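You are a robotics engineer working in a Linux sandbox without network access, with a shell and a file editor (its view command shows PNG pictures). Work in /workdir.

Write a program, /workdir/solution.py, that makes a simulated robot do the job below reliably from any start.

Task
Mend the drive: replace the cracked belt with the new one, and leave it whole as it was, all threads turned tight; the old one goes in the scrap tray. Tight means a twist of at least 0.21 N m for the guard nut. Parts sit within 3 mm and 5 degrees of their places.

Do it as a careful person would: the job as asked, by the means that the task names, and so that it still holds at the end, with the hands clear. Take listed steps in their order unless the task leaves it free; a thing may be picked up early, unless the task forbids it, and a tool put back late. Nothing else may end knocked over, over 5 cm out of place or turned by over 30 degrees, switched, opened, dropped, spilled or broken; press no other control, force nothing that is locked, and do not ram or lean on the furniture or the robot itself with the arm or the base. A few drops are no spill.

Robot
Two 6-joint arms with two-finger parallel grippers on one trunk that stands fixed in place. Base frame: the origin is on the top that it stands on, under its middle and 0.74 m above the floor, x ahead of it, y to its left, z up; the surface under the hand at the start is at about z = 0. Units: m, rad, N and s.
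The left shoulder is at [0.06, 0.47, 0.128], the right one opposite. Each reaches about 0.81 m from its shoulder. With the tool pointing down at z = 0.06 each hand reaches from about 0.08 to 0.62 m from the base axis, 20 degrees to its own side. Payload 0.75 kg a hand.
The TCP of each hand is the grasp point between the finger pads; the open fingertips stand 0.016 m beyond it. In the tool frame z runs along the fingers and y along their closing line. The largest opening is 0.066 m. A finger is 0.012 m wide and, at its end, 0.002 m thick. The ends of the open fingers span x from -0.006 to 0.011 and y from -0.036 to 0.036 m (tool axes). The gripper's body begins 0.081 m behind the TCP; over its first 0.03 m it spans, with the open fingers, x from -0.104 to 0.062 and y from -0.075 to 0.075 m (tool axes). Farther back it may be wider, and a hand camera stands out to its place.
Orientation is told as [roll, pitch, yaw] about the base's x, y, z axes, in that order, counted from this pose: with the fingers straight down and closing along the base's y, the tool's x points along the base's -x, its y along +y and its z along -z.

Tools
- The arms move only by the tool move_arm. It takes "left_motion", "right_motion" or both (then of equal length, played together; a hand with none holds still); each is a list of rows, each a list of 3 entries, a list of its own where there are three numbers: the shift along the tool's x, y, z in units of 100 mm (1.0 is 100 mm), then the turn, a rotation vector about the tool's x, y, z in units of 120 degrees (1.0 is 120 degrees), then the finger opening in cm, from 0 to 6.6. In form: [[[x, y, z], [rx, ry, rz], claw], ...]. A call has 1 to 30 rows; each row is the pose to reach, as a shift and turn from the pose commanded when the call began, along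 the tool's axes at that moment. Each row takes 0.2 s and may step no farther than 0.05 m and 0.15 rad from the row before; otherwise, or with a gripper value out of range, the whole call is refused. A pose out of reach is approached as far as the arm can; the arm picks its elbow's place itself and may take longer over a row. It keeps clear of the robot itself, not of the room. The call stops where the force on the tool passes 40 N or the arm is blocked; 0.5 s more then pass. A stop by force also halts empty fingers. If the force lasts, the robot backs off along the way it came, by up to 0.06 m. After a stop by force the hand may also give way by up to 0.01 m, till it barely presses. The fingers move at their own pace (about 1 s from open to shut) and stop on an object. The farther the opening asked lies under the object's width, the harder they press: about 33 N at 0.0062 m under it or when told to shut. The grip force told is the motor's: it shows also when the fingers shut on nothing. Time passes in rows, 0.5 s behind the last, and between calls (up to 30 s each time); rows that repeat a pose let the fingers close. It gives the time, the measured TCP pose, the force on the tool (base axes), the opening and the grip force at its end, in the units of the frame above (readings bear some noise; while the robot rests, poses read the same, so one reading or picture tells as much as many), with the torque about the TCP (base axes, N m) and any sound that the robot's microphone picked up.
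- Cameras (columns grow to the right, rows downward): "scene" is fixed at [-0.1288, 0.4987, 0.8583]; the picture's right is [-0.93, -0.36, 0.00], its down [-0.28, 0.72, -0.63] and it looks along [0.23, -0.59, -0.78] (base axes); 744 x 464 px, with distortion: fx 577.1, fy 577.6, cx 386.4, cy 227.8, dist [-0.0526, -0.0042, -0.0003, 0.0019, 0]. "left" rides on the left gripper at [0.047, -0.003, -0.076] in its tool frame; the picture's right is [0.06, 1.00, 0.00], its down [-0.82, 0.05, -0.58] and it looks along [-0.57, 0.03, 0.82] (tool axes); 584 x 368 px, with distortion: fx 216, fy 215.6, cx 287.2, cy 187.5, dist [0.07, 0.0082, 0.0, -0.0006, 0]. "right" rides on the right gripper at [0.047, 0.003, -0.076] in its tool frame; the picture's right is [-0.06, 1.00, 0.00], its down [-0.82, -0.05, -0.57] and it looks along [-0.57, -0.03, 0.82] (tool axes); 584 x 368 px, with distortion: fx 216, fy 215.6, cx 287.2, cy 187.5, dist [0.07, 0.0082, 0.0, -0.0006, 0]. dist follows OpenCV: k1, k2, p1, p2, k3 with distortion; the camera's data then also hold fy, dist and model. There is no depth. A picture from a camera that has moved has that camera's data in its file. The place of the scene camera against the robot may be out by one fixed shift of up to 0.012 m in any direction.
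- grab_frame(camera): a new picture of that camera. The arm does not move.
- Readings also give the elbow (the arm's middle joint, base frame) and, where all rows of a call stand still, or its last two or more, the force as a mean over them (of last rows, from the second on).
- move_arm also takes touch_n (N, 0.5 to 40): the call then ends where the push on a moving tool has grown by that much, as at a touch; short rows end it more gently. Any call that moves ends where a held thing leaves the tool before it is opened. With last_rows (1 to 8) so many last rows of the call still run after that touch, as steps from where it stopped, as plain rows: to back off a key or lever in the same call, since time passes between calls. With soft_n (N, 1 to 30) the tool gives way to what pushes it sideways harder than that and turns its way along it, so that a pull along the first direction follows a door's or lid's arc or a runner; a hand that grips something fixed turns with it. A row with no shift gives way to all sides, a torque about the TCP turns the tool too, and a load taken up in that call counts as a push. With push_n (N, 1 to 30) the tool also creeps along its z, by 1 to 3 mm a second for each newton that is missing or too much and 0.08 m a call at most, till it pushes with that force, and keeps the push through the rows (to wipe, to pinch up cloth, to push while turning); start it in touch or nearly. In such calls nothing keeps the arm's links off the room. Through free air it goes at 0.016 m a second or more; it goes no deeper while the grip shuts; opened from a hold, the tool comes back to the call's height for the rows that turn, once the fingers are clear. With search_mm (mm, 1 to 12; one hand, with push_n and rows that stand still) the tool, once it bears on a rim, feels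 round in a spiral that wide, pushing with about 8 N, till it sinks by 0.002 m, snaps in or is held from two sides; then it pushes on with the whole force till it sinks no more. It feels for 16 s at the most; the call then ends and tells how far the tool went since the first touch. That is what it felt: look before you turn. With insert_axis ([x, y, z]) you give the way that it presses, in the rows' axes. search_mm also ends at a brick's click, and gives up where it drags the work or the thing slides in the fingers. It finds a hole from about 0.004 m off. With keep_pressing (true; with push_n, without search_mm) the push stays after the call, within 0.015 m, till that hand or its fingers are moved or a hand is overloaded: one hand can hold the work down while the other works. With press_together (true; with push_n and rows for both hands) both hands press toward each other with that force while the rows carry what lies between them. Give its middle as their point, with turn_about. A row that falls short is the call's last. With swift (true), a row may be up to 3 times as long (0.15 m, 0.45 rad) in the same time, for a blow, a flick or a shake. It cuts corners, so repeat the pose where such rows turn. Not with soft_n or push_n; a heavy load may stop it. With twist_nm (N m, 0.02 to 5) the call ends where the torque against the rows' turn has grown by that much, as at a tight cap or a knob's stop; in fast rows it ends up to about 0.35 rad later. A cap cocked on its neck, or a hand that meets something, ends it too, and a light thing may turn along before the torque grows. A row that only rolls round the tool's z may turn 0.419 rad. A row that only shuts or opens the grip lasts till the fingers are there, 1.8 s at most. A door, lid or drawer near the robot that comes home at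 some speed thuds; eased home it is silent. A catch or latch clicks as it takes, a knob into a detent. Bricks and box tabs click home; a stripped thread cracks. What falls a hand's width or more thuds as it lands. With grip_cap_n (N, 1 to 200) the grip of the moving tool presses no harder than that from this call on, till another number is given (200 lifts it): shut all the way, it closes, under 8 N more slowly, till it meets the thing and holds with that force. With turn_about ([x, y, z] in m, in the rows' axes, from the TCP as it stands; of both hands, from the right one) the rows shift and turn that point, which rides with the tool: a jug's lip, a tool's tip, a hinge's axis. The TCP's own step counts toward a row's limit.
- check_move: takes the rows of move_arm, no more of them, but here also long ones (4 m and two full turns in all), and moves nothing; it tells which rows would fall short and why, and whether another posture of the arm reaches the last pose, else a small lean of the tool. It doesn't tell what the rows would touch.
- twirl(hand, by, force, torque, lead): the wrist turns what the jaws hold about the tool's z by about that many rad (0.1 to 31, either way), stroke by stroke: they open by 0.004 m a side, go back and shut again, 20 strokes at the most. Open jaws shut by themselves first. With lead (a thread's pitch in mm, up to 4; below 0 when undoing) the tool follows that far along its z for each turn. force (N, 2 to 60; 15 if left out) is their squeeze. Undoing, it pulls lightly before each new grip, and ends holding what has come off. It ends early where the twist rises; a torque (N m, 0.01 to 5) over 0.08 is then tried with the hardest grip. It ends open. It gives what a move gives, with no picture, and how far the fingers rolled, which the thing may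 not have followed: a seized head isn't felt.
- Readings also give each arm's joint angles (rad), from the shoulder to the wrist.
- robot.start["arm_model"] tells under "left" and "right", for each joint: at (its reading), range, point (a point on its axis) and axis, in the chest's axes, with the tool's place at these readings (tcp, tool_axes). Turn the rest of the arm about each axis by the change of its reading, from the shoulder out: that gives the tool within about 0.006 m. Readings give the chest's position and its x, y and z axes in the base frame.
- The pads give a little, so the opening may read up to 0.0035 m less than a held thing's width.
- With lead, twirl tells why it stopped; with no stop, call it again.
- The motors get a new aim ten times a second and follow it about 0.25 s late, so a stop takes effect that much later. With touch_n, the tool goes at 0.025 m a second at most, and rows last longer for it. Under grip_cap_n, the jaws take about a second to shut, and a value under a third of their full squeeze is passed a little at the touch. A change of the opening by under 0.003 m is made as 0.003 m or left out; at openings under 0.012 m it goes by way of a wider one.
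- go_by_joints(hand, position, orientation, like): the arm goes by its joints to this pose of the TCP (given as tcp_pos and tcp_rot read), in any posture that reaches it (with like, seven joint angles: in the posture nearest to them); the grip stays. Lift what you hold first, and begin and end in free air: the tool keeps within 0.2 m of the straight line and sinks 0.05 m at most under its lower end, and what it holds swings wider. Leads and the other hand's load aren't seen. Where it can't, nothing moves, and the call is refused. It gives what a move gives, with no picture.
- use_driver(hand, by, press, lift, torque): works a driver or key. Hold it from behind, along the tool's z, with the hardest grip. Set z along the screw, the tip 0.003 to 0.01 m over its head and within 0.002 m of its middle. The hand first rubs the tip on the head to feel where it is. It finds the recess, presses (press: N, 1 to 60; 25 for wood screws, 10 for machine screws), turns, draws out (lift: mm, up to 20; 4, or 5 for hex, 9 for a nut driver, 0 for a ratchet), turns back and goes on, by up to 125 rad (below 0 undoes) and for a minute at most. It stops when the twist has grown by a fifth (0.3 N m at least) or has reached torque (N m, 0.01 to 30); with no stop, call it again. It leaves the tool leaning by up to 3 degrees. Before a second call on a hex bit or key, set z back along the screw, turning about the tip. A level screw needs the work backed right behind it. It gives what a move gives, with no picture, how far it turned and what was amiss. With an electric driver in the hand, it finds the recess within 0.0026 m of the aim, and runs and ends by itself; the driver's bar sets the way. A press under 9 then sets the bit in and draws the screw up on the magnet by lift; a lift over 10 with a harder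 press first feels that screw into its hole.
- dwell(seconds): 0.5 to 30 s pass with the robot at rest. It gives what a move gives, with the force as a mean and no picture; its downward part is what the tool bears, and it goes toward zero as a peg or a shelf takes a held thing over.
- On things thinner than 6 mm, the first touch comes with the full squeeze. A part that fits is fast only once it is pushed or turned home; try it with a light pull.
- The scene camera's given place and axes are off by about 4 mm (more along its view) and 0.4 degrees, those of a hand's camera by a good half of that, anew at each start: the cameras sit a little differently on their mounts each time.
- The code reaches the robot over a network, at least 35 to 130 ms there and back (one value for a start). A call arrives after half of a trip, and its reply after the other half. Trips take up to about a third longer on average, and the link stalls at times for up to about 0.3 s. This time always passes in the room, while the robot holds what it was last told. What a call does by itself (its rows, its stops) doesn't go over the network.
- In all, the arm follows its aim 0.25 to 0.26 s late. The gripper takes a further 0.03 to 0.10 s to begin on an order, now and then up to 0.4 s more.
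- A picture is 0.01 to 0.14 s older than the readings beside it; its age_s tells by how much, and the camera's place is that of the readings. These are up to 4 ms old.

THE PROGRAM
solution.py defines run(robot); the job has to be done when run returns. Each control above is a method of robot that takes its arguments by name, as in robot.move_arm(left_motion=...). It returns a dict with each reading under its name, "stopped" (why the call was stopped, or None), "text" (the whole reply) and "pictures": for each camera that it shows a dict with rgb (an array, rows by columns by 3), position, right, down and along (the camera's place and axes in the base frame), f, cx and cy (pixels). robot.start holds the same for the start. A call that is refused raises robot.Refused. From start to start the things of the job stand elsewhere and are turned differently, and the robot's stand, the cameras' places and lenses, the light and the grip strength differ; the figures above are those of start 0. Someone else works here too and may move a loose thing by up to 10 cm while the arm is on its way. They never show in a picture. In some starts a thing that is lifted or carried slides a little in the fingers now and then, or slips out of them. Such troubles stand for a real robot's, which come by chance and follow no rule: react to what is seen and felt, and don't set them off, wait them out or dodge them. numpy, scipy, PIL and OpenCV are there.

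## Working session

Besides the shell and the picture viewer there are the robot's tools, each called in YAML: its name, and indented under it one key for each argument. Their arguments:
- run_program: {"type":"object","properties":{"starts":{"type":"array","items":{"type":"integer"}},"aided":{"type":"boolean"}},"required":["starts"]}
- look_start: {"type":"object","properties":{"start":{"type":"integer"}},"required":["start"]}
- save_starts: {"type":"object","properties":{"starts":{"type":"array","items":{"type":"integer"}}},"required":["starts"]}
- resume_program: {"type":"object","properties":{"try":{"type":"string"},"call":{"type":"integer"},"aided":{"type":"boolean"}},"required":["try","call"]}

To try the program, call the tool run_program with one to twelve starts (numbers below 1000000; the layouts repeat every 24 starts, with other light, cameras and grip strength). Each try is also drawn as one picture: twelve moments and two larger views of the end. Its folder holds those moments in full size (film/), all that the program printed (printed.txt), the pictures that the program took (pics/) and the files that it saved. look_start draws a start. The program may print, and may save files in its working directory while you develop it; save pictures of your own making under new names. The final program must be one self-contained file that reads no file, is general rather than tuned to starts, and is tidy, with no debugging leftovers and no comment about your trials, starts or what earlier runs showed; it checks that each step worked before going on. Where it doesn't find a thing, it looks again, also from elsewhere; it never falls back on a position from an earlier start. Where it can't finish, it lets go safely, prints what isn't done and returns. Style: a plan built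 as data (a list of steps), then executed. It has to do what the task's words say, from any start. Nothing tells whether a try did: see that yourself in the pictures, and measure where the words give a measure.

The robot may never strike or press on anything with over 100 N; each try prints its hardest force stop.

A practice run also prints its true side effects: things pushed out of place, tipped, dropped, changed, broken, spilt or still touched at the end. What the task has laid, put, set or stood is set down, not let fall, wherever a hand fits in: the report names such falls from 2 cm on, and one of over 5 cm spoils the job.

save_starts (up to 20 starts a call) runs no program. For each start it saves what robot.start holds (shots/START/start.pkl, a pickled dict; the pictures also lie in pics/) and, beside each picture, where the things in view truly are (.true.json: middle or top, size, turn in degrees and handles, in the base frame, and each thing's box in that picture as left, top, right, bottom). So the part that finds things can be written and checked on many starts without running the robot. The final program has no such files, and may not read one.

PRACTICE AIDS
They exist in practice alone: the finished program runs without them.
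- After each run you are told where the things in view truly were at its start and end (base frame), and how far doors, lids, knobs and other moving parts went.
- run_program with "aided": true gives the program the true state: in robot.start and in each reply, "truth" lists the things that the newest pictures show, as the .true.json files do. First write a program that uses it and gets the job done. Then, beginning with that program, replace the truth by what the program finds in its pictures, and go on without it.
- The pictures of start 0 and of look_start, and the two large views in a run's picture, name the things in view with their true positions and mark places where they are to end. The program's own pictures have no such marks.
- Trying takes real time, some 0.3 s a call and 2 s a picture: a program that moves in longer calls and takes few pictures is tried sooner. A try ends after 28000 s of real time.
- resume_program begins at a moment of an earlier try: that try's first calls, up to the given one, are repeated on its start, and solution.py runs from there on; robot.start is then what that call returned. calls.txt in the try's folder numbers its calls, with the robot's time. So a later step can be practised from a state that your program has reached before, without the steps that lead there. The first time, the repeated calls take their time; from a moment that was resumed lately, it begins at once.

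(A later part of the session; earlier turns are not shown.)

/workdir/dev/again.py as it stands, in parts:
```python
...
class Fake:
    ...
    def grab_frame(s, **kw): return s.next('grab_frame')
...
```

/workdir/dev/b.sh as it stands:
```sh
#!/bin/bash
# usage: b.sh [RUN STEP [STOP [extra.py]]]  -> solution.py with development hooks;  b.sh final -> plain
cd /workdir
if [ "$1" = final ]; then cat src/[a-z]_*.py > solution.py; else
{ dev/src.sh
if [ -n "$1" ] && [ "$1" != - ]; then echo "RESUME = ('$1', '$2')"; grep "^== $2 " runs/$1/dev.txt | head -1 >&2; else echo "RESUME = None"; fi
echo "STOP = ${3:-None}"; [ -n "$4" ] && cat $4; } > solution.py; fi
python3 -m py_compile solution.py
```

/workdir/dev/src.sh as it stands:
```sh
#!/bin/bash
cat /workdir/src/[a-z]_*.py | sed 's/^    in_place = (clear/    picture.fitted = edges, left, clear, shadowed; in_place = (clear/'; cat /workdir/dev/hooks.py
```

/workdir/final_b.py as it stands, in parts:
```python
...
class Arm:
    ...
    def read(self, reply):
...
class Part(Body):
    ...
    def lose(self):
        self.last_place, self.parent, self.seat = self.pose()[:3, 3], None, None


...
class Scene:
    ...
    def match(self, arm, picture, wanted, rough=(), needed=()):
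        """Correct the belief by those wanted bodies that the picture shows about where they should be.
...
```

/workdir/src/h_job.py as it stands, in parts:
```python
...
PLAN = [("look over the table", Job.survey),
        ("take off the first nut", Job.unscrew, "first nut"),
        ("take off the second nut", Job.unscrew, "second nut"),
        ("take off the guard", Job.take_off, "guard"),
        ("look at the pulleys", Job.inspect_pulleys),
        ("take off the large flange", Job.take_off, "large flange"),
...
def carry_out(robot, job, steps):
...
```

run_program:
  starts: [124,125,126,127,128,129,130,131,132,133,134,135]
  aided: false

```text
start 124: the program ran to its end; ended at 895 s after 487 calls; force stops 0; side effects: none; picture: runs/040_start124/film.png
truly, at the start (base frame, m): new belt middle [0.303, 0.017, 0.008], turned 140.0 degrees; belt guard middle [0.18, -0.1, 0.11], turned 90.0 degrees; guard nut middle [0.18, -0.212, 0.117], turned 90.0 degrees; guard nut middle [0.18, 0.012, 0.117], turned 90.0 degrees; scrap tray top [0.214, 0.249, 0.008], turned -1.0 degrees; scrap tray middle [0.214, 0.249, 0.023], turned 179.0 degrees
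truly, at the end (base frame, m): new belt middle [0.18, -0.102, 0.064], turned 90.0 degrees; belt guard middle [0.18, -0.099, 0.11], turned 90.0 degrees; guard nut middle [0.18, 0.012, 0.117], turned -132.0 degrees; cracked belt middle [0.216, 0.269, 0.016], turned 178.0 degrees; scrap tray top [0.215, 0.257, 0.008], turned -1.0 degrees; scrap tray middle [0.215, 0.257, 0.023], turned 179.0 degrees
The belt is replaced and the drive is whole again.

start 125: the program ran to its end; ended at 958 s after 493 calls; force stops 0; side effects: none; picture: runs/040_start125/film.png
truly, at the start (base frame, m): large toothed pulley middle [0.12, 0.152, 0.063], turned -90.0 degrees; small toothed pulley middle [0.12, 0.04, 0.063], turned -90.0 degrees; new belt middle [0.035, -0.181, 0.008], turned -100.0 degrees; belt guard middle [0.12, 0.1, 0.11], turned -90.0 degrees; large pulley flange middle [0.12, 0.152, 0.082], turned -90.0 degrees; guard nut middle [0.12, 0.212, 0.117], turned -90.0 degrees; guard nut middle [0.12, -0.012, 0.117], turned -90.0 degrees; cracked belt middle [0.12, 0.101, 0.064], turned -90.0 degrees; scrap tray top [0.195, -0.22, 0.008], turned 90.0 degrees; leaflet middle [0.419, 0.225, 0.133], turned -92.0 degrees; scrap tray middle [0.195, -0.22, 0.023], turned -90.0 degrees
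truly, at the end (base frame, m): large toothed pulley middle [0.12, 0.152, 0.063], turned -90.0 degrees; small toothed pulley middle [0.12, 0.04, 0.063], turned -96.0 degrees; new belt middle [0.12, 0.102, 0.064], turned -90.0 degrees; belt guard middle [0.12, 0.101, 0.11], turned -90.0 degrees; large pulley flange middle [0.12, 0.152, 0.082], turned -90.0 degrees; guard nut middle [0.12, 0.212, 0.117], turned 25.0 degrees; small pulley flange middle [0.12, 0.04, 0.082], turned -75.0 degrees; guard nut middle [0.12, -0.012, 0.117], turned 40.0 degrees; cracked belt middle [0.174, -0.221, 0.016], turned -90.0 degrees; scrap tray top [0.187, -0.22, 0.008], turned 90.0 degrees; leaflet middle [0.419, 0.225, 0.133], turned -92.0 degrees; scrap tray middle [0.187, -0.22, 0.023], turned -90.0 degrees; roll of belting middle [0.62, -0.48, 0.02], turned 90.0 degrees
The belt is replaced and the drive is whole again.

start 126: the program ran to its end; ended at 989 s after 549 calls; force stops 0; side effects: none; picture: runs/040_start126/film.png
truly, at the start (base frame, m): large toothed pulley middle [0.13, -0.152, 0.063], turned 90.0 degrees; small toothed pulley middle [0.13, -0.04, 0.063], turned 90.0 degrees; new belt middle [0.25, 0.092, 0.008], turned 92.0 degrees; belt guard middle [0.13, -0.1, 0.11], turned 90.0 degrees; large pulley flange middle [0.13, -0.152, 0.082], turned 90.0 degrees; guard nut middle [0.13, -0.212, 0.117], turned 90.0 degrees; small pulley flange middle [0.13, -0.04, 0.082], turned 90.0 degrees; guard nut middle [0.13, 0.012, 0.117], turned 90.0 degrees; cracked belt middle [0.13, -0.101, 0.064], turned 90.0 degrees; scrap tray middle [0.055, 0.22, 0.023], turned 90.0 degrees
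truly, at the end (base frame, m): large toothed pulley middle [0.13, -0.152, 0.063], turned 90.0 degrees; small toothed pulley middle [0.13, -0.04, 0.063], turned 89.0 degrees; new belt middle [0.131, -0.102, 0.064], turned 90.0 degrees; belt guard middle [0.13, -0.099, 0.11], turned 90.0 degrees; large pulley flange middle [0.13, -0.152, 0.082], turned 166.0 degrees; guard nut middle [0.13, -0.212, 0.117], turned -159.0 degrees; small pulley flange middle [0.13, -0.04, 0.082], turned 116.0 degrees; guard nut middle [0.13, 0.012, 0.117], turned 106.0 degrees; cracked belt middle [0.067, 0.219, 0.016], turned 90.0 degrees; scrap tray top [0.055, 0.22, 0.008], turned -90.0 degrees
put on the guard: the guard has left the fingers
The belt is replaced and the drive is whole again.

start 127: the program ran to its end; ended at 948 s after 504 calls; force stops 0; side effects: none; picture: runs/040_start127/film.png
truly, at the start (base frame, m): new belt middle [0.215, 0.1, 0.008], turned 91.0 degrees; belt guard middle [0.13, -0.1, 0.11], turned 90.0 degrees; guard nut middle [0.13, -0.212, 0.117], turned 90.0 degrees; guard nut middle [0.13, 0.012, 0.117], turned 90.0 degrees; scrap tray top [0.055, 0.22, 0.008], turned -90.0 degrees; scrap tray middle [0.055, 0.22, 0.023], turned 90.0 degrees
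truly, at the end (base frame, m): belt guard middle [0.13, -0.1, 0.11], turned 90.0 degrees; guard nut middle [0.13, -0.212, 0.117], turned -155.0 degrees; guard nut middle [0.13, 0.012, 0.117], turned -137.0 degrees; cracked belt middle [0.07, 0.219, 0.016], turned 91.0 degrees; scrap tray top [0.055, 0.221, 0.008], turned -90.0 degrees
screw the second nut tight: the second nut is not where it was
The belt is replaced and the drive is whole again.

start 128: the program ran to its end; ended at 951 s after 486 calls; force stops 0; side effects: none; picture: runs/040_start128/film.png
truly, at the start (base frame, m): large toothed pulley middle [0.12, 0.152, 0.063], turned -90.0 degrees; small toothed pulley middle [0.12, 0.04, 0.063], turned -90.0 degrees; new belt middle [0.032, -0.178, 0.008], turned -80.0 degrees; belt guard middle [0.12, 0.1, 0.11], turned -90.0 degrees; large pulley flange middle [0.12, 0.152, 0.082], turned -90.0 degrees; guard nut middle [0.12, 0.212, 0.117], turned -90.0 degrees; guard nut middle [0.12, -0.012, 0.117], turned -90.0 degrees; cracked belt middle [0.12, 0.101, 0.064], turned -90.0 degrees; scrap tray top [0.195, -0.22, 0.008], turned 90.0 degrees; leaflet middle [0.447, 0.209, 0.133], turned -95.0 degrees; scrap tray middle [0.195, -0.22, 0.023], turned -90.0 degrees
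truly, at the end (base frame, m): large toothed pulley middle [0.12, 0.152, 0.063], turned -92.0 degrees; small toothed pulley middle [0.12, 0.04, 0.063], turned -90.0 degrees; new belt middle [0.119, 0.102, 0.064], turned -90.0 degrees; belt guard middle [0.12, 0.1, 0.11], turned -90.0 degrees; large pulley flange middle [0.12, 0.152, 0.082], turned -90.0 degrees; guard nut middle [0.12, 0.212, 0.117], turned 63.0 degrees; guard nut middle [0.12, -0.012, 0.117], turned 62.0 degrees; cracked belt middle [0.188, -0.223, 0.016], turned -90.0 degrees; scrap tray top [0.202, -0.221, 0.008], turned 90.0 degrees; leaflet middle [0.447, 0.209, 0.133], turned -95.0 degrees; scrap tray middle [0.202, -0.221, 0.023], turned -90.0 degrees; roll of belting middle [0.62, -0.48, 0.02], turned 90.0 degrees
The belt is replaced and the drive is whole again.

start 129: the program ran to its end; ended at 947 s after 507 calls; force stops 0; side effects: none; picture: runs/040_start129/film.png
truly, at the start (base frame, m): large toothed pulley middle [0.12, 0.152, 0.063], turned -90.0 degrees; new belt middle [0.019, -0.214, 0.008], turned 153.0 degrees; belt guard middle [0.12, 0.1, 0.11], turned -90.0 degrees; guard nut middle [0.12, 0.212, 0.117], turned -90.0 degrees; guard nut middle [0.12, -0.012, 0.117], turned -90.0 degrees; cracked belt middle [0.12, 0.101, 0.064], turned -90.0 degrees; scrap tray top [0.195, -0.22, 0.008], turned 90.0 degrees; leaflet middle [0.411, 0.061, 0.133], turned -92.0 degrees; scrap tray middle [0.195, -0.22, 0.023], turned -90.0 degrees
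truly, at the end (base frame, m): large toothed pulley middle [0.12, 0.152, 0.063], turned -87.0 degrees; new belt middle [0.119, 0.102, 0.064], turned -90.0 degrees; belt guard middle [0.121, 0.101, 0.11], turned -90.0 degrees; guard nut middle [0.12, 0.212, 0.117], turned 22.0 degrees; guard nut middle [0.12, -0.012, 0.117], turned 50.0 degrees; cracked belt middle [0.182, -0.22, 0.016], turned -90.0 degrees; scrap tray top [0.195, -0.22, 0.008], turned 90.0 degrees; scrap tray middle [0.195, -0.22, 0.023], turned -90.0 degrees; roll of belting middle [0.62, -0.48, 0.02], turned 90.0 degrees
The belt is replaced and the drive is whole again.

start 130: the program ran to its end; ended at 931 s after 505 calls; force stops 0; side effects: none; picture: runs/040_start130/film.png
truly, at the start (base frame, m): large toothed pulley middle [0.12, 0.152, 0.063], turned -90.0 degrees; small toothed pulley middle [0.12, 0.04, 0.063], turned -90.0 degrees; new belt middle [0.048, -0.264, 0.008], turned -93.0 degrees; belt guard middle [0.12, 0.1, 0.11], turned -90.0 degrees; large pulley flange middle [0.12, 0.152, 0.082], turned -90.0 degrees; guard nut middle [0.12, 0.212, 0.117], turned -90.0 degrees; small pulley flange middle [0.12, 0.04, 0.082], turned -90.0 degrees; guard nut middle [0.12, -0.012, 0.117], turned -90.0 degrees; cracked belt middle [0.12, 0.101, 0.064], turned -90.0 degrees; scrap tray middle [0.195, -0.22, 0.023], turned -90.0 degrees; leaflet middle [0.505, -0.019, 0.133], turned -73.0 degrees
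truly, at the end (base frame, m): large toothed pulley middle [0.12, 0.152, 0.063], turned -90.0 degrees; small toothed pulley middle [0.12, 0.04, 0.063], turned -91.0 degrees; new belt middle [0.12, 0.102, 0.064], turned -90.0 degrees; belt guard middle [0.12, 0.1, 0.11], turned -90.0 degrees; large pulley flange middle [0.12, 0.152, 0.082], turned -90.0 degrees; guard nut middle [0.12, 0.212, 0.117], turned -4.0 degrees; small pulley flange middle [0.12, 0.04, 0.082], turned -75.0 degrees; guard nut middle [0.12, -0.012, 0.117], turned 110.0 degrees; cracked belt middle [0.181, -0.219, 0.016], turned -90.0 degrees; scrap tray middle [0.194, -0.22, 0.023], turned -90.0 degrees; roll of belting middle [0.62, -0.48, 0.02], turned 90.0 degrees
fit the new belt: the new belt is not where it was
The belt is replaced and the drive is whole again.

start 131: the program ran to its end; ended at 829 s after 441 calls; force stops 0; side effects: none; picture: runs/040_start131/film.png
truly, at the start (base frame, m): large toothed pulley middle [0.12, 0.152, 0.063], turned -90.0 degrees; new belt middle [0.023, -0.146, 0.008], turned -50.0 degrees; belt guard middle [0.12, 0.1, 0.11], turned -90.0 degrees; large pulley flange middle [0.12, 0.152, 0.082], turned -90.0 degrees; guard nut middle [0.12, 0.212, 0.117], turned -90.0 degrees; guard nut middle [0.12, -0.012, 0.117], turned -90.0 degrees; cracked belt middle [0.12, 0.101, 0.064], turned -90.0 degrees; scrap tray top [0.195, -0.22, 0.008], turned 90.0 degrees; scrap tray middle [0.195, -0.22, 0.023], turned -90.0 degrees; leaflet middle [0.47, 0.203, 0.133], turned -77.0 degrees
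truly, at the end (base frame, m): large toothed pulley middle [0.12, 0.152, 0.063], turned -90.0 degrees; new belt middle [0.119, 0.102, 0.064], turned -90.0 degrees; belt guard middle [0.121, 0.099, 0.11], turned -90.0 degrees; large pulley flange middle [0.12, 0.152, 0.082], turned -104.0 degrees; guard nut middle [0.19, 0.327, 0.009], turned 73.0 degrees; guard nut middle [0.191, -0.062, 0.015], turned 107.0 degrees; cracked belt middle [0.181, -0.222, 0.016], turned -90.0 degrees; scrap tray top [0.195, -0.22, 0.008], turned 90.0 degrees; leaflet middle [0.47, 0.203, 0.133], turned -77.0 degrees; scrap tray middle [0.195, -0.22, 0.023], turned -90.0 degrees; roll of belting middle [0.62, -0.48, 0.02], turned 90.0 degrees
screw the first nut tight: the first nut is not where it was
screw the first nut tight: the first nut is not where it was
screw the first nut tight: the first nut is not where it was
screw the first nut tight: the first nut is not where it was
screw the first nut tight: the first nut is not where it was
screw the first nut tight: the first nut is not where it was
Not done: screw the first nut tight; screw the second nut tight; take the hands away

start 132: the program ran to its end; ended at 912 s after 489 calls; force stops 0; side effects: none; picture: runs/040_start132/film.png
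truly, at the start (base frame, m): large toothed pulley middle [0.13, -0.202, 0.063], turned 90.0 degrees; small toothed pulley middle [0.13, -0.09, 0.063], turned 90.0 degrees; new belt middle [0.25, -0.052, 0.008], turned -76.0 degrees; belt guard middle [0.13, -0.15, 0.11], turned 90.0 degrees; large pulley flange middle [0.13, -0.202, 0.082], turned 90.0 degrees; guard nut middle [0.13, -0.262, 0.117], turned 90.0 degrees; small pulley flange middle [0.13, -0.09, 0.082], turned 90.0 degrees; guard nut middle [0.13, -0.038, 0.117], turned 90.0 degrees; cracked belt middle [0.13, -0.151, 0.064], turned 90.0 degrees; scrap tray top [0.165, 0.164, 0.008], turned 18.0 degrees
truly, at the end (base frame, m): large toothed pulley middle [0.13, -0.202, 0.063], turned 91.0 degrees; small toothed pulley middle [0.13, -0.09, 0.063], turned 93.0 degrees; new belt middle [0.13, -0.152, 0.064], turned 90.0 degrees; belt guard middle [0.13, -0.149, 0.11], turned 90.0 degrees; large pulley flange middle [0.13, -0.202, 0.082], turned 135.0 degrees; guard nut middle [0.13, -0.262, 0.117], turned -143.0 degrees; small pulley flange middle [0.13, -0.09, 0.082], turned 90.0 degrees; guard nut middle [0.13, -0.038, 0.117], turned -134.0 degrees; cracked belt middle [0.162, 0.174, 0.016], turned -162.0 degrees; scrap tray top [0.165, 0.164, 0.008], turned 18.0 degrees; scrap tray middle [0.165, 0.164, 0.023], turned -162.0 degrees
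The belt is replaced and the drive is whole again.

start 133: the program ran to its end; ended at 935 s after 507 calls; force stops 0; side effects: none; picture: runs/040_start133/film.png
truly, at the start (base frame, m): large toothed pulley middle [0.18, -0.152, 0.063], turned 90.0 degrees; new belt middle [0.276, 0.047, 0.008], turned 73.0 degrees; belt guard middle [0.18, -0.1, 0.11], turned 90.0 degrees; guard nut middle [0.18, -0.212, 0.117], turned 90.0 degrees; guard nut middle [0.18, 0.012, 0.117], turned 90.0 degrees; cracked belt middle [0.18, -0.101, 0.064], turned 90.0 degrees; scrap tray top [0.105, 0.22, 0.008], turned -90.0 degrees; scrap tray middle [0.105, 0.22, 0.023], turned 90.0 degrees
truly, at the end (base frame, m): large toothed pulley middle [0.18, -0.152, 0.063], turned 90.0 degrees; new belt middle [0.181, -0.102, 0.064], turned 90.0 degrees; belt guard middle [0.181, -0.1, 0.11], turned 90.0 degrees; large pulley flange middle [0.18, -0.152, 0.082], turned 90.0 degrees; small pulley flange middle [0.18, -0.04, 0.082], turned 165.0 degrees; guard nut middle [0.18, 0.012, 0.117], turned -158.0 degrees; cracked belt middle [0.118, 0.22, 0.016], turned 90.0 degrees; scrap tray top [0.105, 0.22, 0.008], turned -90.0 degrees; scrap tray middle [0.105, 0.22, 0.023], turned 90.0 degrees
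The belt is replaced and the drive is whole again.

start 134: the program ran to its end; ended at 970 s after 525 calls; force stops 0; side effects: none; picture: runs/040_start134/film.png
truly, at the start (base frame, m): large toothed pulley middle [0.18, -0.152, 0.063], turned 90.0 degrees; small toothed pulley middle [0.18, -0.04, 0.063], turned 90.0 degrees; new belt middle [0.273, -0.008, 0.008], turned -78.0 degrees; belt guard middle [0.18, -0.1, 0.11], turned 90.0 degrees; large pulley flange middle [0.18, -0.152, 0.082], turned 90.0 degrees; guard nut middle [0.18, -0.212, 0.117], turned 90.0 degrees; small pulley flange middle [0.18, -0.04, 0.082], turned 90.0 degrees; guard nut middle [0.18, 0.012, 0.117], turned 90.0 degrees; cracked belt middle [0.18, -0.101, 0.064], turned 90.0 degrees; scrap tray middle [0.105, 0.22, 0.023], turned 90.0 degrees
truly, at the end (base frame, m): large toothed pulley middle [0.18, -0.152, 0.063], turned 90.0 degrees; small toothed pulley middle [0.18, -0.04, 0.063], turned 94.0 degrees; new belt middle [0.181, -0.102, 0.064], turned 90.0 degrees; belt guard middle [0.179, -0.1, 0.11], turned 90.0 degrees; large pulley flange middle [0.18, -0.152, 0.082], turned 136.0 degrees; guard nut middle [0.18, -0.212, 0.117], turned 134.0 degrees; small pulley flange middle [0.18, -0.04, 0.082], turned -164.0 degrees; guard nut middle [0.18, 0.012, 0.117], turned -146.0 degrees; cracked belt middle [0.116, 0.222, 0.016], turned 90.0 degrees; scrap tray top [0.104, 0.221, 0.008], turned -90.0 degrees; scrap tray middle [0.104, 0.221, 0.023], turned 90.0 degrees
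The belt is replaced and the drive is whole again.

start 135: the program ran to its end; ended at 1034 s after 531 calls; force stops 0; side effects: none; picture: runs/040_start135/film.png
truly, at the start (base frame, m): large toothed pulley middle [0.12, 0.152, 0.063], turned -90.0 degrees; small toothed pulley middle [0.12, 0.04, 0.063], turned -90.0 degrees; new belt middle [0.018, -0.171, 0.008], turned 100.0 degrees; belt guard middle [0.12, 0.1, 0.11], turned -90.0 degrees; large pulley flange middle [0.12, 0.152, 0.082], turned -90.0 degrees; guard nut middle [0.12, 0.212, 0.117], turned -90.0 degrees; guard nut middle [0.12, -0.012, 0.117], turned -90.0 degrees; cracked belt middle [0.12, 0.101, 0.064], turned -90.0 degrees; scrap tray top [0.195, -0.22, 0.008], turned 90.0 degrees; leaflet middle [0.401, 0.223, 0.133], turned -100.0 degrees; scrap tray middle [0.195, -0.22, 0.023], turned -90.0 degrees
truly, at the end (base frame, m): large toothed pulley middle [0.12, 0.152, 0.063], turned -91.0 degrees; small toothed pulley middle [0.12, 0.04, 0.063], turned -95.0 degrees; new belt middle [0.12, 0.102, 0.064], turned -90.0 degrees; belt guard middle [0.12, 0.101, 0.11], turned -90.0 degrees; large pulley flange middle [0.12, 0.152, 0.082], turned -92.0 degrees; guard nut middle [0.12, 0.212, 0.117], turned 26.0 degrees; guard nut middle [0.12, -0.012, 0.117], turned 42.0 degrees; cracked belt middle [0.183, -0.221, 0.016], turned -90.0 degrees; scrap tray top [0.195, -0.22, 0.008], turned 90.0 degrees; leaflet middle [0.401, 0.223, 0.133], turned -100.0 degrees; scrap tray middle [0.195, -0.22, 0.023], turned -90.0 degrees; roll of belting middle [0.62, -0.48, 0.02], turned 90.0 degrees
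The belt is replaced and the drive is whole again.
```

View /workdir/runs/040_start131/film.png

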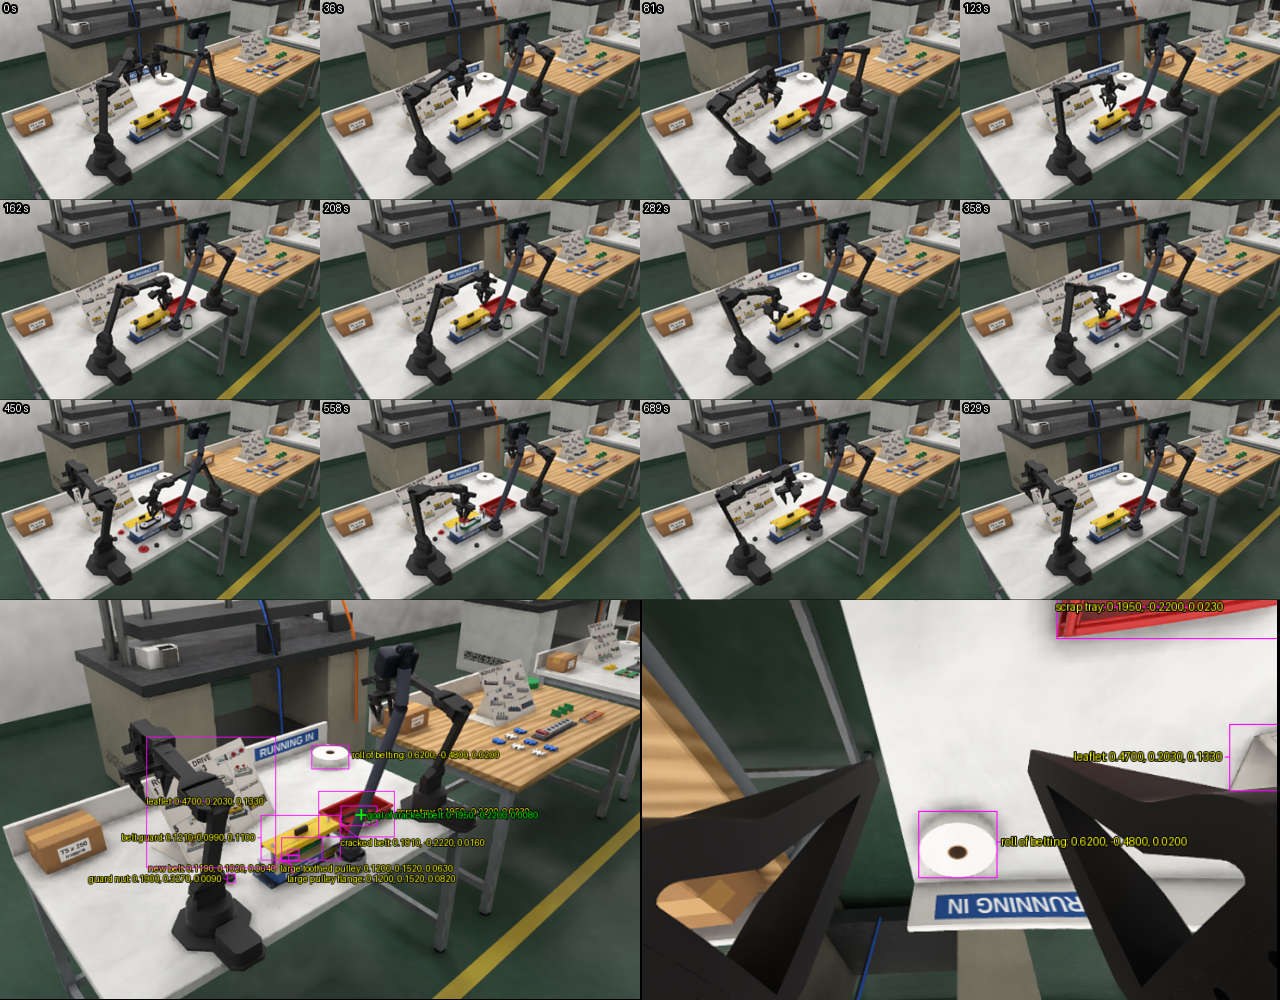

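```bash
cd /workdir && python3 - <<'E'
import re,glob,cv2,numpy as np
d='runs/040_start131'
L=[l.split() for l in open(d+'/calls.txt') if re.match(r'\d+ ',l)]
t=0;out=[]
for l in L:
    n=int(l[0]); dt=float(l[1])-t; t=float(l[1])
    out.append(f'[P{n}]' if l[3]=='grab_frame' else f'{dt:.1f}')
print(' '.join(out[40:150])); print(' '.join(out[-90:]))
calls=[int(l[0]) for l in L if l[3]=='grab_frame']
files=sorted(f for f in glob.glob(d+'/pics/*.png') if '/000_' not in f)
m=dict(zip(calls,files))
sel=[c for c in calls if 70<c<100][:3]+calls[-13:-4]
t=[]
for c in sel:
    im=cv2.imread(m[c]); cv2.putText(im,str(c),(5,25),0,0.9,(255,0,255),2); t.append(cv2.resize(im,(467,294)))
cv2.imwrite('pics/m.png',np.vstack([np.hstack(t[i:i+3]) for i in range(0,12,3)]))
E
```

```text
7.8 [P42] 1.4 1.8 [P45] 2.3 3.9 1.4 3.3 3.8 1.0 3.4 3.8 1.3 3.4 3.7 1.0 3.4 3.9 1.0 3.3 3.8 1.4 3.3 3.8 0.9 2.0 [P68] 1.3 0.9 1.0 0.9 1.0 1.0 1.1 2.8 [P77] 9.1 [P79] 2.0 1.1 1.2 1.2 1.1 1.0 1.0 0.9 2.0 [P89] 5.1 [P91] 1.6 1.9 [P94] 2.5 4.0 1.8 3.3 3.8 0.9 3.4 3.7 1.0 3.3 3.8 0.9 3.4 3.9 1.0 3.5 3.7 1.4 3.4 3.8 1.0 3.3 3.8 1.0 2.0 [P120] 1.5 1.0 0.9 1.2 2.8 [P126] 8.6 [P128] 1.9 1.2 1.3 1.2 1.1 1.0 0.9 2.0 [P137] 5.6 [P139] 1.4 1.8 1.0 0.9 1.0 1.0 [P146] 1.5 2.8 [P149] 6.7
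0.9 1.0 [P354] 1.4 1.0 [P357] 1.6 1.2 1.1 1.2 1.1 1.2 1.2 [P365] 1.4 1.5 2.0 [P369] 6.1 [P371] 1.3 2.4 1.0 4.5 [P376] 6.6 4.0 [P379] 1.4 1.8 1.1 [P383] 1.2 2.6 2.6 [P387] 9.2 5.8 [P390] 2.0 [P392] 1.5 1.2 1.1 1.2 1.2 [P398] 1.3 1.0 1.5 2.0 7.2 [P404] 1.3 1.0 2.3 1.0 4.2 [P410] 1.6 0.9 2.4 1.0 6.5 1.7 5.8 [P418] 1.7 2.4 1.6 1.0 5.5 1.6 6.5 [P426] 1.8 2.4 1.2 0.9 5.7 1.5 5.1 3.7 [P435] 1.8 2.5 0.7 4.6 3.8 1.7
```

View /workdir/pics/m.png

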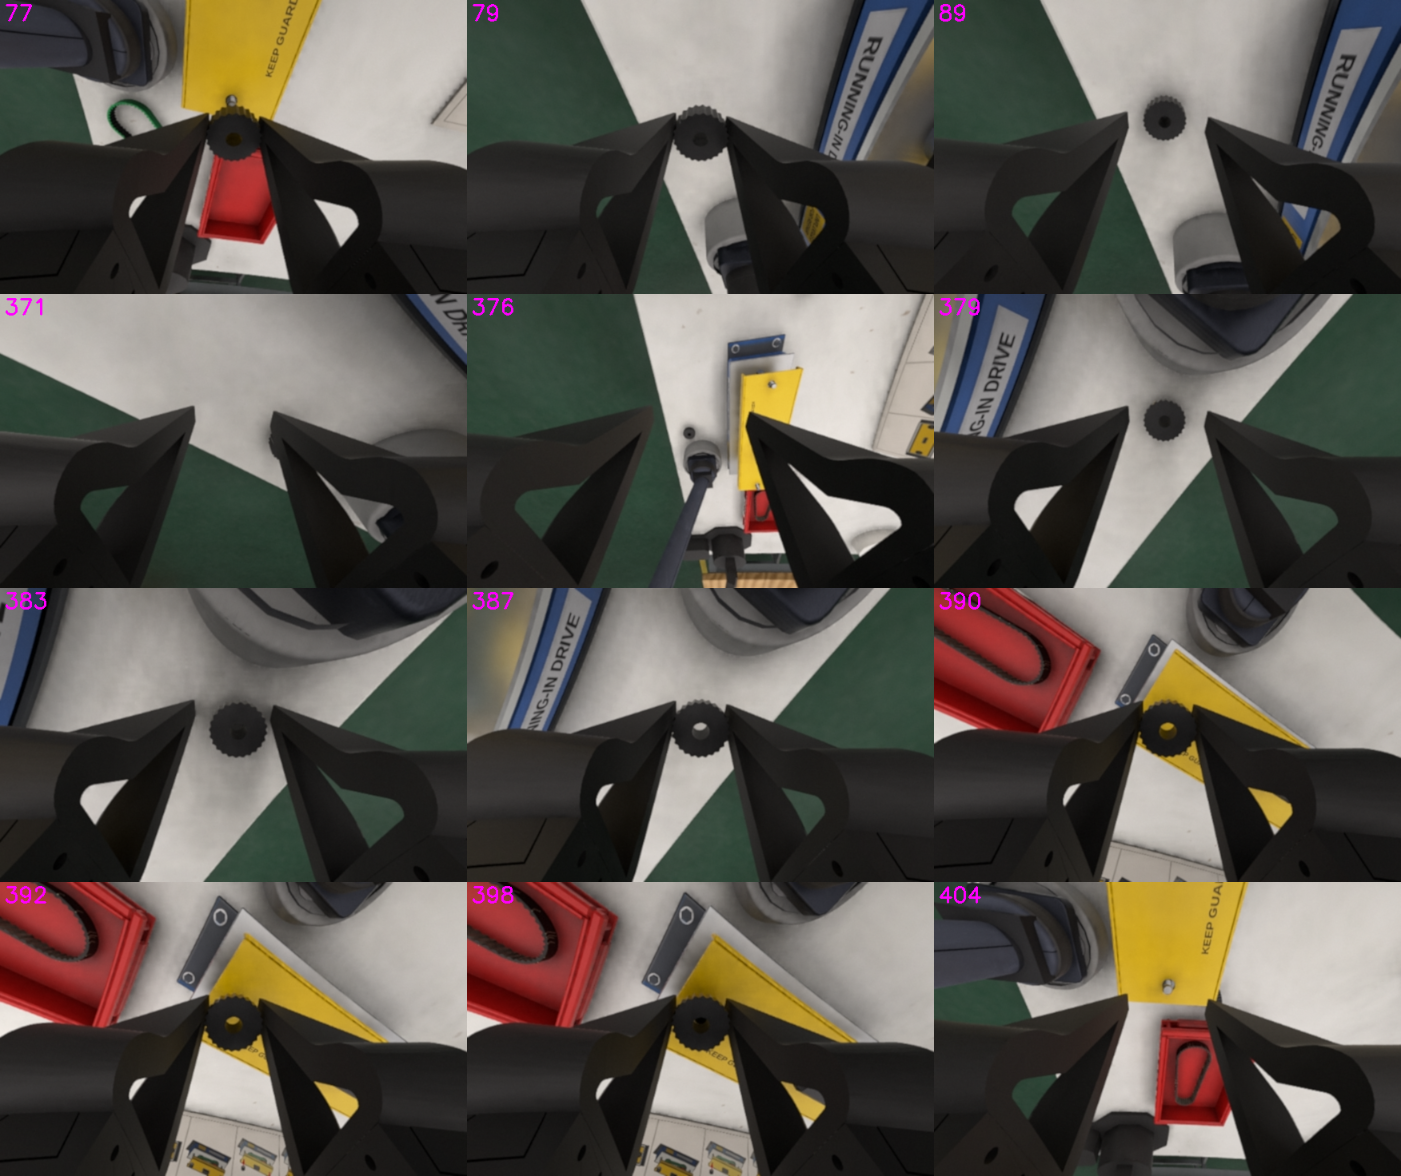

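```bash
cd /workdir && cat > solution.py <<'E'
def run(robot):
    s = robot.start
    print(s["left_tcp_pos"], s["left_tcp_rot"], s["left_wrist_force"], s["left_finger_gap"], s["left_joint angles"])
    print([t for t in s.get("truth", []) if "nut" in str(t)])
    robot.grab_frame(camera="scene")
    robot.grab_frame(camera="left")
E
```

```text
(no output)
```

resume_program:
  try: "040_start131"
  call: 398
  aided: true

```text
start 131: the program ran to its end; ended at 728 s after 2 calls; force stops 0; side effects: drive nut is still touched; picture: runs/041_start131/film.png
truly, at the start (base frame, m): large toothed pulley middle [0.12, 0.152, 0.063], turned -90.0 degrees; new belt middle [0.023, -0.146, 0.008], turned -50.0 degrees; belt guard middle [0.12, 0.1, 0.11], turned -90.0 degrees; large pulley flange middle [0.12, 0.152, 0.082], turned -90.0 degrees; guard nut middle [0.12, 0.212, 0.117], turned -90.0 degrees; guard nut middle [0.12, -0.012, 0.117], turned -90.0 degrees; cracked belt middle [0.12, 0.101, 0.064], turned -90.0 degrees; scrap tray top [0.195, -0.22, 0.008], turned 90.0 degrees; scrap tray middle [0.195, -0.22, 0.023], turned -90.0 degrees; leaflet middle [0.47, 0.203, 0.133], turned -77.0 degrees
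truly, at the end (base frame, m): large toothed pulley middle [0.12, 0.152, 0.063], turned -90.0 degrees; new belt middle [0.119, 0.102, 0.064], turned -90.0 degrees; belt guard middle [0.121, 0.099, 0.11], turned -90.0 degrees; large pulley flange middle [0.12, 0.152, 0.082], turned -104.0 degrees; guard nut middle [0.19, 0.327, 0.009], turned 73.0 degrees; guard nut middle [0.118, -0.014, 0.127], turned -46.0 degrees; cracked belt middle [0.181, -0.222, 0.016], turned -90.0 degrees; scrap tray top [0.195, -0.22, 0.008], turned 90.0 degrees; scrap tray middle [0.195, -0.22, 0.023], turned -90.0 degrees; leaflet middle [0.47, 0.203, 0.133], turned -77.0 degrees; roll of belting middle [0.62, -0.48, 0.02], turned 90.0 degrees
[0.123, -0.0098, 0.1347] [0.035, 0.009, 0.515] [-0.2, 2.1, 15.9] 0.0285 [1.431, 0.48, 0.0, 1.199, 0.023, 1.492, 1.944]
[{'name': 'guard nut', 'centre': [0.19, 0.327, 0.009], 'size': [0.03, 0.03, 0.018], 'yaw': 73.0, 'tilt': 0, 'foot_top_z': [0.0, 0.018]}, {'name': 'guard nut', 'centre': [0.118, -0.014, 0.127], 'size': [0.03, 0.03, 0.018], 'yaw': -46.0, 'tilt': 14, 'foot_top_z': [0.114, 0.14]}]
```

resume_program:
  try: "040_start131"
  call: 401
  aided: true

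```text
start 131: the program ran to its end; ended at 732 s after 2 calls; force stops 0; side effects: none; picture: runs/042_start131/film.png
truly, at the start (base frame, m): large toothed pulley middle [0.12, 0.152, 0.063], turned -90.0 degrees; new belt middle [0.023, -0.146, 0.008], turned -50.0 degrees; belt guard middle [0.12, 0.1, 0.11], turned -90.0 degrees; large pulley flange middle [0.12, 0.152, 0.082], turned -90.0 degrees; guard nut middle [0.12, 0.212, 0.117], turned -90.0 degrees; guard nut middle [0.12, -0.012, 0.117], turned -90.0 degrees; cracked belt middle [0.12, 0.101, 0.064], turned -90.0 degrees; scrap tray top [0.195, -0.22, 0.008], turned 90.0 degrees; scrap tray middle [0.195, -0.22, 0.023], turned -90.0 degrees; leaflet middle [0.47, 0.203, 0.133], turned -77.0 degrees
truly, at the end (base frame, m): large toothed pulley middle [0.12, 0.152, 0.063], turned -90.0 degrees; new belt middle [0.119, 0.102, 0.064], turned -90.0 degrees; belt guard middle [0.121, 0.099, 0.11], turned -90.0 degrees; large pulley flange middle [0.12, 0.152, 0.082], turned -104.0 degrees; guard nut middle [0.19, 0.327, 0.009], turned 73.0 degrees; guard nut middle [0.212, 0.016, 0.016], turned 102.0 degrees; cracked belt middle [0.181, -0.222, 0.016], turned -90.0 degrees; scrap tray top [0.195, -0.22, 0.008], turned 90.0 degrees; scrap tray middle [0.195, -0.22, 0.023], turned -90.0 degrees; leaflet middle [0.47, 0.203, 0.133], turned -77.0 degrees; roll of belting middle [0.62, -0.48, 0.02], turned 90.0 degrees
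[0.1231, -0.0096, 0.1344] [0.035, 0.009, 0.515] [-0.1, -0.2, 1.0] 0.0455 [1.431, 0.48, 0.0, 1.199, 0.021, 1.492, 1.944]
[{'name': 'guard nut', 'centre': [0.19, 0.327, 0.009], 'size': [0.03, 0.03, 0.018], 'yaw': 73.0, 'tilt': 0, 'foot_top_z': [0.0, 0.018]}, {'name': 'guard nut', 'centre': [0.203, 0.036, 0.05], 'size': [0.03, 0.03, 0.018], 'yaw': 112.0, 'tilt': 68, 'foot_top_z': [0.027, 0.073]}]
```

```bash
cd /workdir && dev/b.sh - 0
```

```text
(no output)
```

run_program:
  starts: [131]
  aided: true

```text
start 131: the program ran to its end; ended at 918 s after 504 calls; force stops 0; side effects: none; picture: runs/043_start131/film.png
truly, at the start (base frame, m): large toothed pulley middle [0.12, 0.152, 0.063], turned -90.0 degrees; new belt middle [0.023, -0.146, 0.008], turned -50.0 degrees; belt guard middle [0.12, 0.1, 0.11], turned -90.0 degrees; large pulley flange middle [0.12, 0.152, 0.082], turned -90.0 degrees; guard nut middle [0.12, 0.212, 0.117], turned -90.0 degrees; guard nut middle [0.12, -0.012, 0.117], turned -90.0 degrees; cracked belt middle [0.12, 0.101, 0.064], turned -90.0 degrees; scrap tray top [0.195, -0.22, 0.008], turned 90.0 degrees; scrap tray middle [0.195, -0.22, 0.023], turned -90.0 degrees; leaflet middle [0.47, 0.203, 0.133], turned -77.0 degrees
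truly, at the end (base frame, m): large toothed pulley middle [0.12, 0.152, 0.063], turned -89.0 degrees; new belt middle [0.12, 0.101, 0.064], turned -90.0 degrees; belt guard middle [0.119, 0.099, 0.11], turned -90.0 degrees; large pulley flange middle [0.12, 0.152, 0.082], turned -105.0 degrees; guard nut middle [0.12, 0.212, 0.117], turned 50.0 degrees; guard nut middle [0.12, -0.012, 0.117], turned 95.0 degrees; cracked belt middle [0.183, -0.221, 0.016], turned -90.0 degrees; leaflet middle [0.47, 0.203, 0.133], turned -77.0 degrees; scrap tray middle [0.195, -0.22, 0.023], turned -90.0 degrees; roll of belting middle [0.62, -0.48, 0.02], turned 90.0 degrees
put on the guard: the guard is not where it was
The belt is replaced and the drive is whole again.
```

```bash
cd /workdir && cat dev/src.sh; ls dev; cat dev/hooks.py 2>/dev/null | head -220; grep "^== " runs/043_start131/dev.txt | tail -8; grep -l "spare\|lean" runs/0[23]*/printed.txt | head
```

```text
#!/bin/bash
cat /workdir/src/[a-z]_*.py | sed 's/^    in_place = (clear/    picture.fitted = edges, left, clear, shadowed; in_place = (clear/'; cat /workdir/dev/hooks.py
again.py
an1.py
an2.py
an3.py
an4.py
b.sh
ctx.sh
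devlib.py
edge0.py
explore.py
hooks.py
kin0.py
lib0.py
m1.py
m10.py
m2.py
m3.py
m4.py
m5.py
m6.py
m7.py
m8.py
m9.py
maps.py
mk.sh
mont.py
moved.py
old_solution.py
park.py
plot.py
pp.sh
replay.py
src.sh
survey0.py
t1.py
t10.py
t11.py
t12.py
t13.py
t14.py
t2.py
t3.py
t4.py
t5.py
t6.py
t7.py
t8.py
t9.py
top.py
tz.sh
vis0.py


# ================================================================ development only
import pickle, time, os, sys, traceback
np.set_printoptions(suppress=True, linewidth=200)
DEV = {'out': None, 'log': None, 'job': None, 'overlay': 'bad'}
def say(*a): print(*a, file=DEV['out'] or sys.stdout, flush=True)
def mmdeg(d): return np.r_[d[:3] / MM, d[3:] / DEG].round(1)
def pack(r):
    r = dict(r)
    if r.get('pictures'):
        r['pictures'] = {k: dict(p, rgb=cv2.imencode('.png', np.asarray(p['rgb']), [cv2.IMWRITE_PNG_COMPRESSION, 1])[1]) for k, p in r['pictures'].items()}
    return r
def unpack(r):
    r = dict(r)
    if r.get('pictures'):
        r['pictures'] = {k: dict(p, rgb=cv2.imdecode(p['rgb'], 1)) for k, p in r['pictures'].items()}
    return r
class Log:
    def __init__(s, robot, n=0, keep=True):
        s.r = robot; s.start = robot.start; s.Refused = robot.Refused; s.n = n; s.truth = robot.start.get('truth') or []
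        s.clock = robot.start.get('clock', 0); s.file = open('log.pkl', 'wb') if keep else None
        s.write(('start', n, robot.start))
    def write(s, e):
        if s.file: pickle.dump((e[0], e[1], pack(e[2])), s.file); s.file.flush()
    def __getattr__(s, n):
        if n.startswith('__') or n == 'r': raise AttributeError(n)
        f = getattr(s.r, n)
        def g(**kw):
            r = f(**kw); s.n += 1; s.write((n, kw, r)); s.clock = r.get('clock', s.clock)
            if r.get('truth'): s.truth = r['truth']
            if n != 'grab_frame':
                side = 'left' if 'left_motion' in kw or kw.get('hand') == 'left' else 'right'
                extra = [l for l in r['text'].split('\n') if l and not l.startswith(('left_', 'right_', 'clock', 'chest', 'left j', 'right j', 'stops so far'))]
                who = [f.name for f in traceback.extract_stack() if f.name not in ('g', 'send', 'follow', 'move', 'feel', 'go', 'rise', 'attempt', 'wrapped', 'pass_along')][-2:]
                say('  .%d %.0fs %s %s rows %d' % (s.n, s.clock, '>'.join(who), side[0], len(kw.get(side + '_motion', []))), (np.array(r[side + '_tcp_pos']) * 1000).round(1), 'F', r[side + '_wrist_force'], 'Tz', r[side + '_torque'][2],
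                    'gap %.1f' % (r[side + '_finger_gap'] * 1000), ('!! ' + ' | '.join(extra)) if extra else '')
            return r
        return g
def overlay(p, z=2):
    im = cv2.resize(p.rgb, None, fx=z, fy=z, interpolation=cv2.INTER_CUBIC)
    if hasattr(p, 'fitted'):
        e, s, ok, sh = p.fitted
        for k, u in enumerate(e.pixels):
            col = (0, 255, 255) if ok[k] > .3 and abs(s[k]) < 1.5 else (255, 255, 0) if sh[k] else (0, 0, 255) if ok[k] < .3 else (255, 0, 255)
            cv2.circle(im, tuple((((u + .5) * z - .5) * 16).round().astype(int)), 12, col, -1, cv2.LINE_AA, 4)
    return im
def _kind(name):
    for k in ('guard nut', 'belt guard', 'flange', 'new belt', 'cracked belt', 'scrap tray'):
        if k.split()[-1] == name.split()[-1] and (k.split()[-1] != 'belt' or k == name): return k
def truth_miss(body):
    k = _kind(body.name)
    if not k or not body.is_placed(): return ''
    T = body.pose(); c = apply(T, body.shape.middle)
    ts = [t for t in DEV['log'].truth if k in t['name'] and 'centre' in t]
    if not ts: return ''
    t = min(ts, key=lambda t: length(np.array(t['centre']) - c))
    return ' err%s %.1f tilt %s/%.1f' % (((c - t['centre']) * 1000).round(1), wrap(heading(T) / DEG - t['yaw'], 180) if getattr(body, 'span', 1) else 0, t['tilt'], tilt(T) / DEG)
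_fit = fit
def fit(belief, camera, picture, bodies, wanted, rough=()):
    r = _fit(belief, camera, picture, bodies, wanted, rough)
    picture.count = getattr(picture, 'count', 0) + 1
    bad = any(size > 15 and share < GOOD_SHARE for size, share in r[2].values())
    say('    fit %d.%d %s%s' % (DEV['log'].n, picture.count, camera.side[0], ' rough' if rough else ''), ', '.join('%s %d/%.2f' % (b.name, *v) for b, v in r[2].items()), 'BAD' if bad else '')
    if DEV['overlay'] == 'all' or bad and DEV['overlay'] == 'bad': cv2.imwrite('fit%04d_%d.jpg' % (DEV['log'].n, picture.count), overlay(picture)[..., ::-1])
    return r
_look = Job.look
def _looked(self, arm, *parts, **kw):
    before = arm.pose(); r = _look(self, arm, *parts, **kw)
    say('    look %.2f' % r, 'arm', mmdeg(offset(arm.pose(), before)), '|'.join(p.name + truth_miss(p) + (' off%s' % mmdeg(p.off_home()) if getattr(p, 'owner', None) and p.is_placed() and p.owner.is_placed() and length(p.off_home()[:2]) < .03 else '') for p in parts))
    return r
Job.look = _looked
_trim = Arm.trim
def _trimmed(self, goal, *a, **kw):
    e = mmdeg(offset(self.pose(), goal)); r = _trim(self, goal, *a, **kw)
    say('    trim', r, e, '->', mmdeg(offset(self.pose(), goal))); return r
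Arm.trim = _trimmed
class _P(pickle.Pickler):
    def persistent_id(s, o):
        if isinstance(o, Log): return 'ROBOT'
        if isinstance(o, (type, Shape)):
            for k, v in globals().items():
                if v is o and (isinstance(o, Shape) or getattr(o, '__module__', '') == __name__): return k
            for k, v in FLANGES.items():
                if v is o: return 'FLANGES ' + k
class _U(pickle.Unpickler):
    def persistent_load(s, k): return s.robot if k == 'ROBOT' else FLANGES[k[8:]] if k.startswith('FLANGES ') else globals()[k]
def dump_state(o, path):
    with open(path, 'wb') as f: _P(f, 2).dump(o)
def load_state(path, robot=None):
    u = _U(open(path, 'rb')); u.robot = robot; return u.load()
def _step(k, title, action):
    def wrapped(job, *a):
        log = DEV['log']; t0 = time.process_time(); DEV['step'] = k
        say('== %02d %s (call %d, %.0f s)' % (k, title, log.n, log.clock))
        if log.file and not os.path.exists('state%02d.pkl' % k): dump_state((log.n, job), 'state%02d.pkl' % k)
        try: action(job, *a)
        except Trouble as e:
            say('!! TROUBLE', title, e); raise
        say('   cpu %.1f' % (time.process_time() - t0))
    return wrapped
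PLAN = [(s[0], _step(k, s[0], s[1]), *s[2:]) for k, s in enumerate(PLAN)]
_recover = Job.recover
def _recovered(self):
    say('== recover (call %d)' % DEV['log'].n)
    try: _recover(self)
    except Trouble as e:
        say('!! TROUBLE recover', e); raise
Job.recover = _recovered
_take = Job.take
def _taken(self, *a):
    r = _take(self, *a); name = 'state%02dt.pkl' % DEV['step']
    if DEV['log'].file and not os.path.exists(name):
        dump_state((DEV['log'].n, self), name); say('== %02dt taken (call %d)' % (DEV['step'], DEV['log'].n))
    return r
Job.take = _taken
def run(robot, keep=True):
    if keep: DEV['out'] = open('dev.txt', 'w')
    DEV['log'] = log = Log(robot, keep=keep)
    try:
        if RESUME:
            log.n, job = load_state('/workdir/runs/%s/state%s.pkl' % RESUME, log)
        else:
            job = Job(log)
        DEV['job'] = job; job.__dict__.setdefault('tried_grips', [])
        if 'main' in globals(): return main(job)
        carry_out(log, job, PLAN[int(RESUME[1][:2]) if RESUME else 0:STOP])
    except Exception:
        say(traceback.format_exc()); print(traceback.format_exc()[-700:])
    finally:
        say('== end (call %d, %.0f s)' % (log.n, log.clock))
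== 11 put on the guard (call 340, 627 s)
== 11t taken (call 352)
== 12 screw the first nut tight (call 373, 674 s)
== 12t taken (call 381)
== 13 screw the second nut tight (call 434, 790 s)
== 13t taken (call 446)
== 14 take the hands away (call 502, 911 s)
== end (call 504, 918 s)
```

```bash
cd /workdir && cat > /tmp/x131.py <<'E'


def main(job):
    for arm in job.arms:
        arm.read(DEV['log'].start); arm.slack, arm.owed = np.zeros(6), np.zeros(6)
    job.nuts[0].lose(); job.nuts[1].lose()
    job.nuts[0].last_place = np.array([0.0, 0.12, 0]); job.nuts[1].last_place = np.array([0.19, 0.327, 0])
    carry_out(DEV['log'], job, PLAN[12:STOP])
E
dev/b.sh 043_start131 12 13 /tmp/x131.py
python3 - <<'E'
import re,glob,numpy as np,collections
T=[]
for f in sorted(glob.glob('/workdir/runs/0[234]*_start*/dev.txt')):
    if int(f.split('/')[-2][:3])<26: continue
    step=None; last=None
    for l in open(f):
        if l.startswith('== '): 
            if re.match(r'== \d\d ',l): step=l[3:5]
        m=re.search(r'look (\S+) .*nut err\[(.*?)\] \S+ tilt (\d+)/(\S+)',l)
        if m and step in('12','13'): last=(float(m[3]),float(m[4]),m[2])
        if step in('12','13') and 'open_and_rise>set_claw' in l and last: T.append((f.split('/')[-2],step)+last); last=None; step=None
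print(len(T), collections.Counter(int(t[2]) for t in T))
print([t for t in T if t[2]>4])
E
```

```text
76 Counter({0: 75, 1: 1})
[]== 12 screw the first nut tight (call 373, 674 s)
```

resume_program:
  try: "040_start131"
  call: 376
  aided: true

```text
start 131: the program ran to its end; ended at 831 s after 72 calls; force stops 0; side effects: none; picture: runs/044_start131/film.png
truly, at the start (base frame, m): large toothed pulley middle [0.12, 0.152, 0.063], turned -90.0 degrees; new belt middle [0.023, -0.146, 0.008], turned -50.0 degrees; belt guard middle [0.12, 0.1, 0.11], turned -90.0 degrees; large pulley flange middle [0.12, 0.152, 0.082], turned -90.0 degrees; guard nut middle [0.12, 0.212, 0.117], turned -90.0 degrees; guard nut middle [0.12, -0.012, 0.117], turned -90.0 degrees; cracked belt middle [0.12, 0.101, 0.064], turned -90.0 degrees; scrap tray top [0.195, -0.22, 0.008], turned 90.0 degrees; scrap tray middle [0.195, -0.22, 0.023], turned -90.0 degrees; leaflet middle [0.47, 0.203, 0.133], turned -77.0 degrees
truly, at the end (base frame, m): large toothed pulley middle [0.12, 0.152, 0.063], turned -90.0 degrees; new belt middle [0.119, 0.102, 0.064], turned -90.0 degrees; belt guard middle [0.121, 0.099, 0.11], turned -90.0 degrees; large pulley flange middle [0.12, 0.152, 0.082], turned -104.0 degrees; guard nut middle [0.19, 0.327, 0.009], turned 73.0 degrees; guard nut middle [0.12, -0.012, 0.117], turned -84.0 degrees; cracked belt middle [0.181, -0.222, 0.016], turned -90.0 degrees; scrap tray top [0.195, -0.22, 0.008], turned 90.0 degrees; scrap tray middle [0.195, -0.22, 0.023], turned -90.0 degrees; leaflet middle [0.47, 0.203, 0.133], turned -77.0 degrees; roll of belting middle [0.62, -0.48, 0.02], turned 90.0 degrees
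The belt is replaced and the drive is whole again.
```

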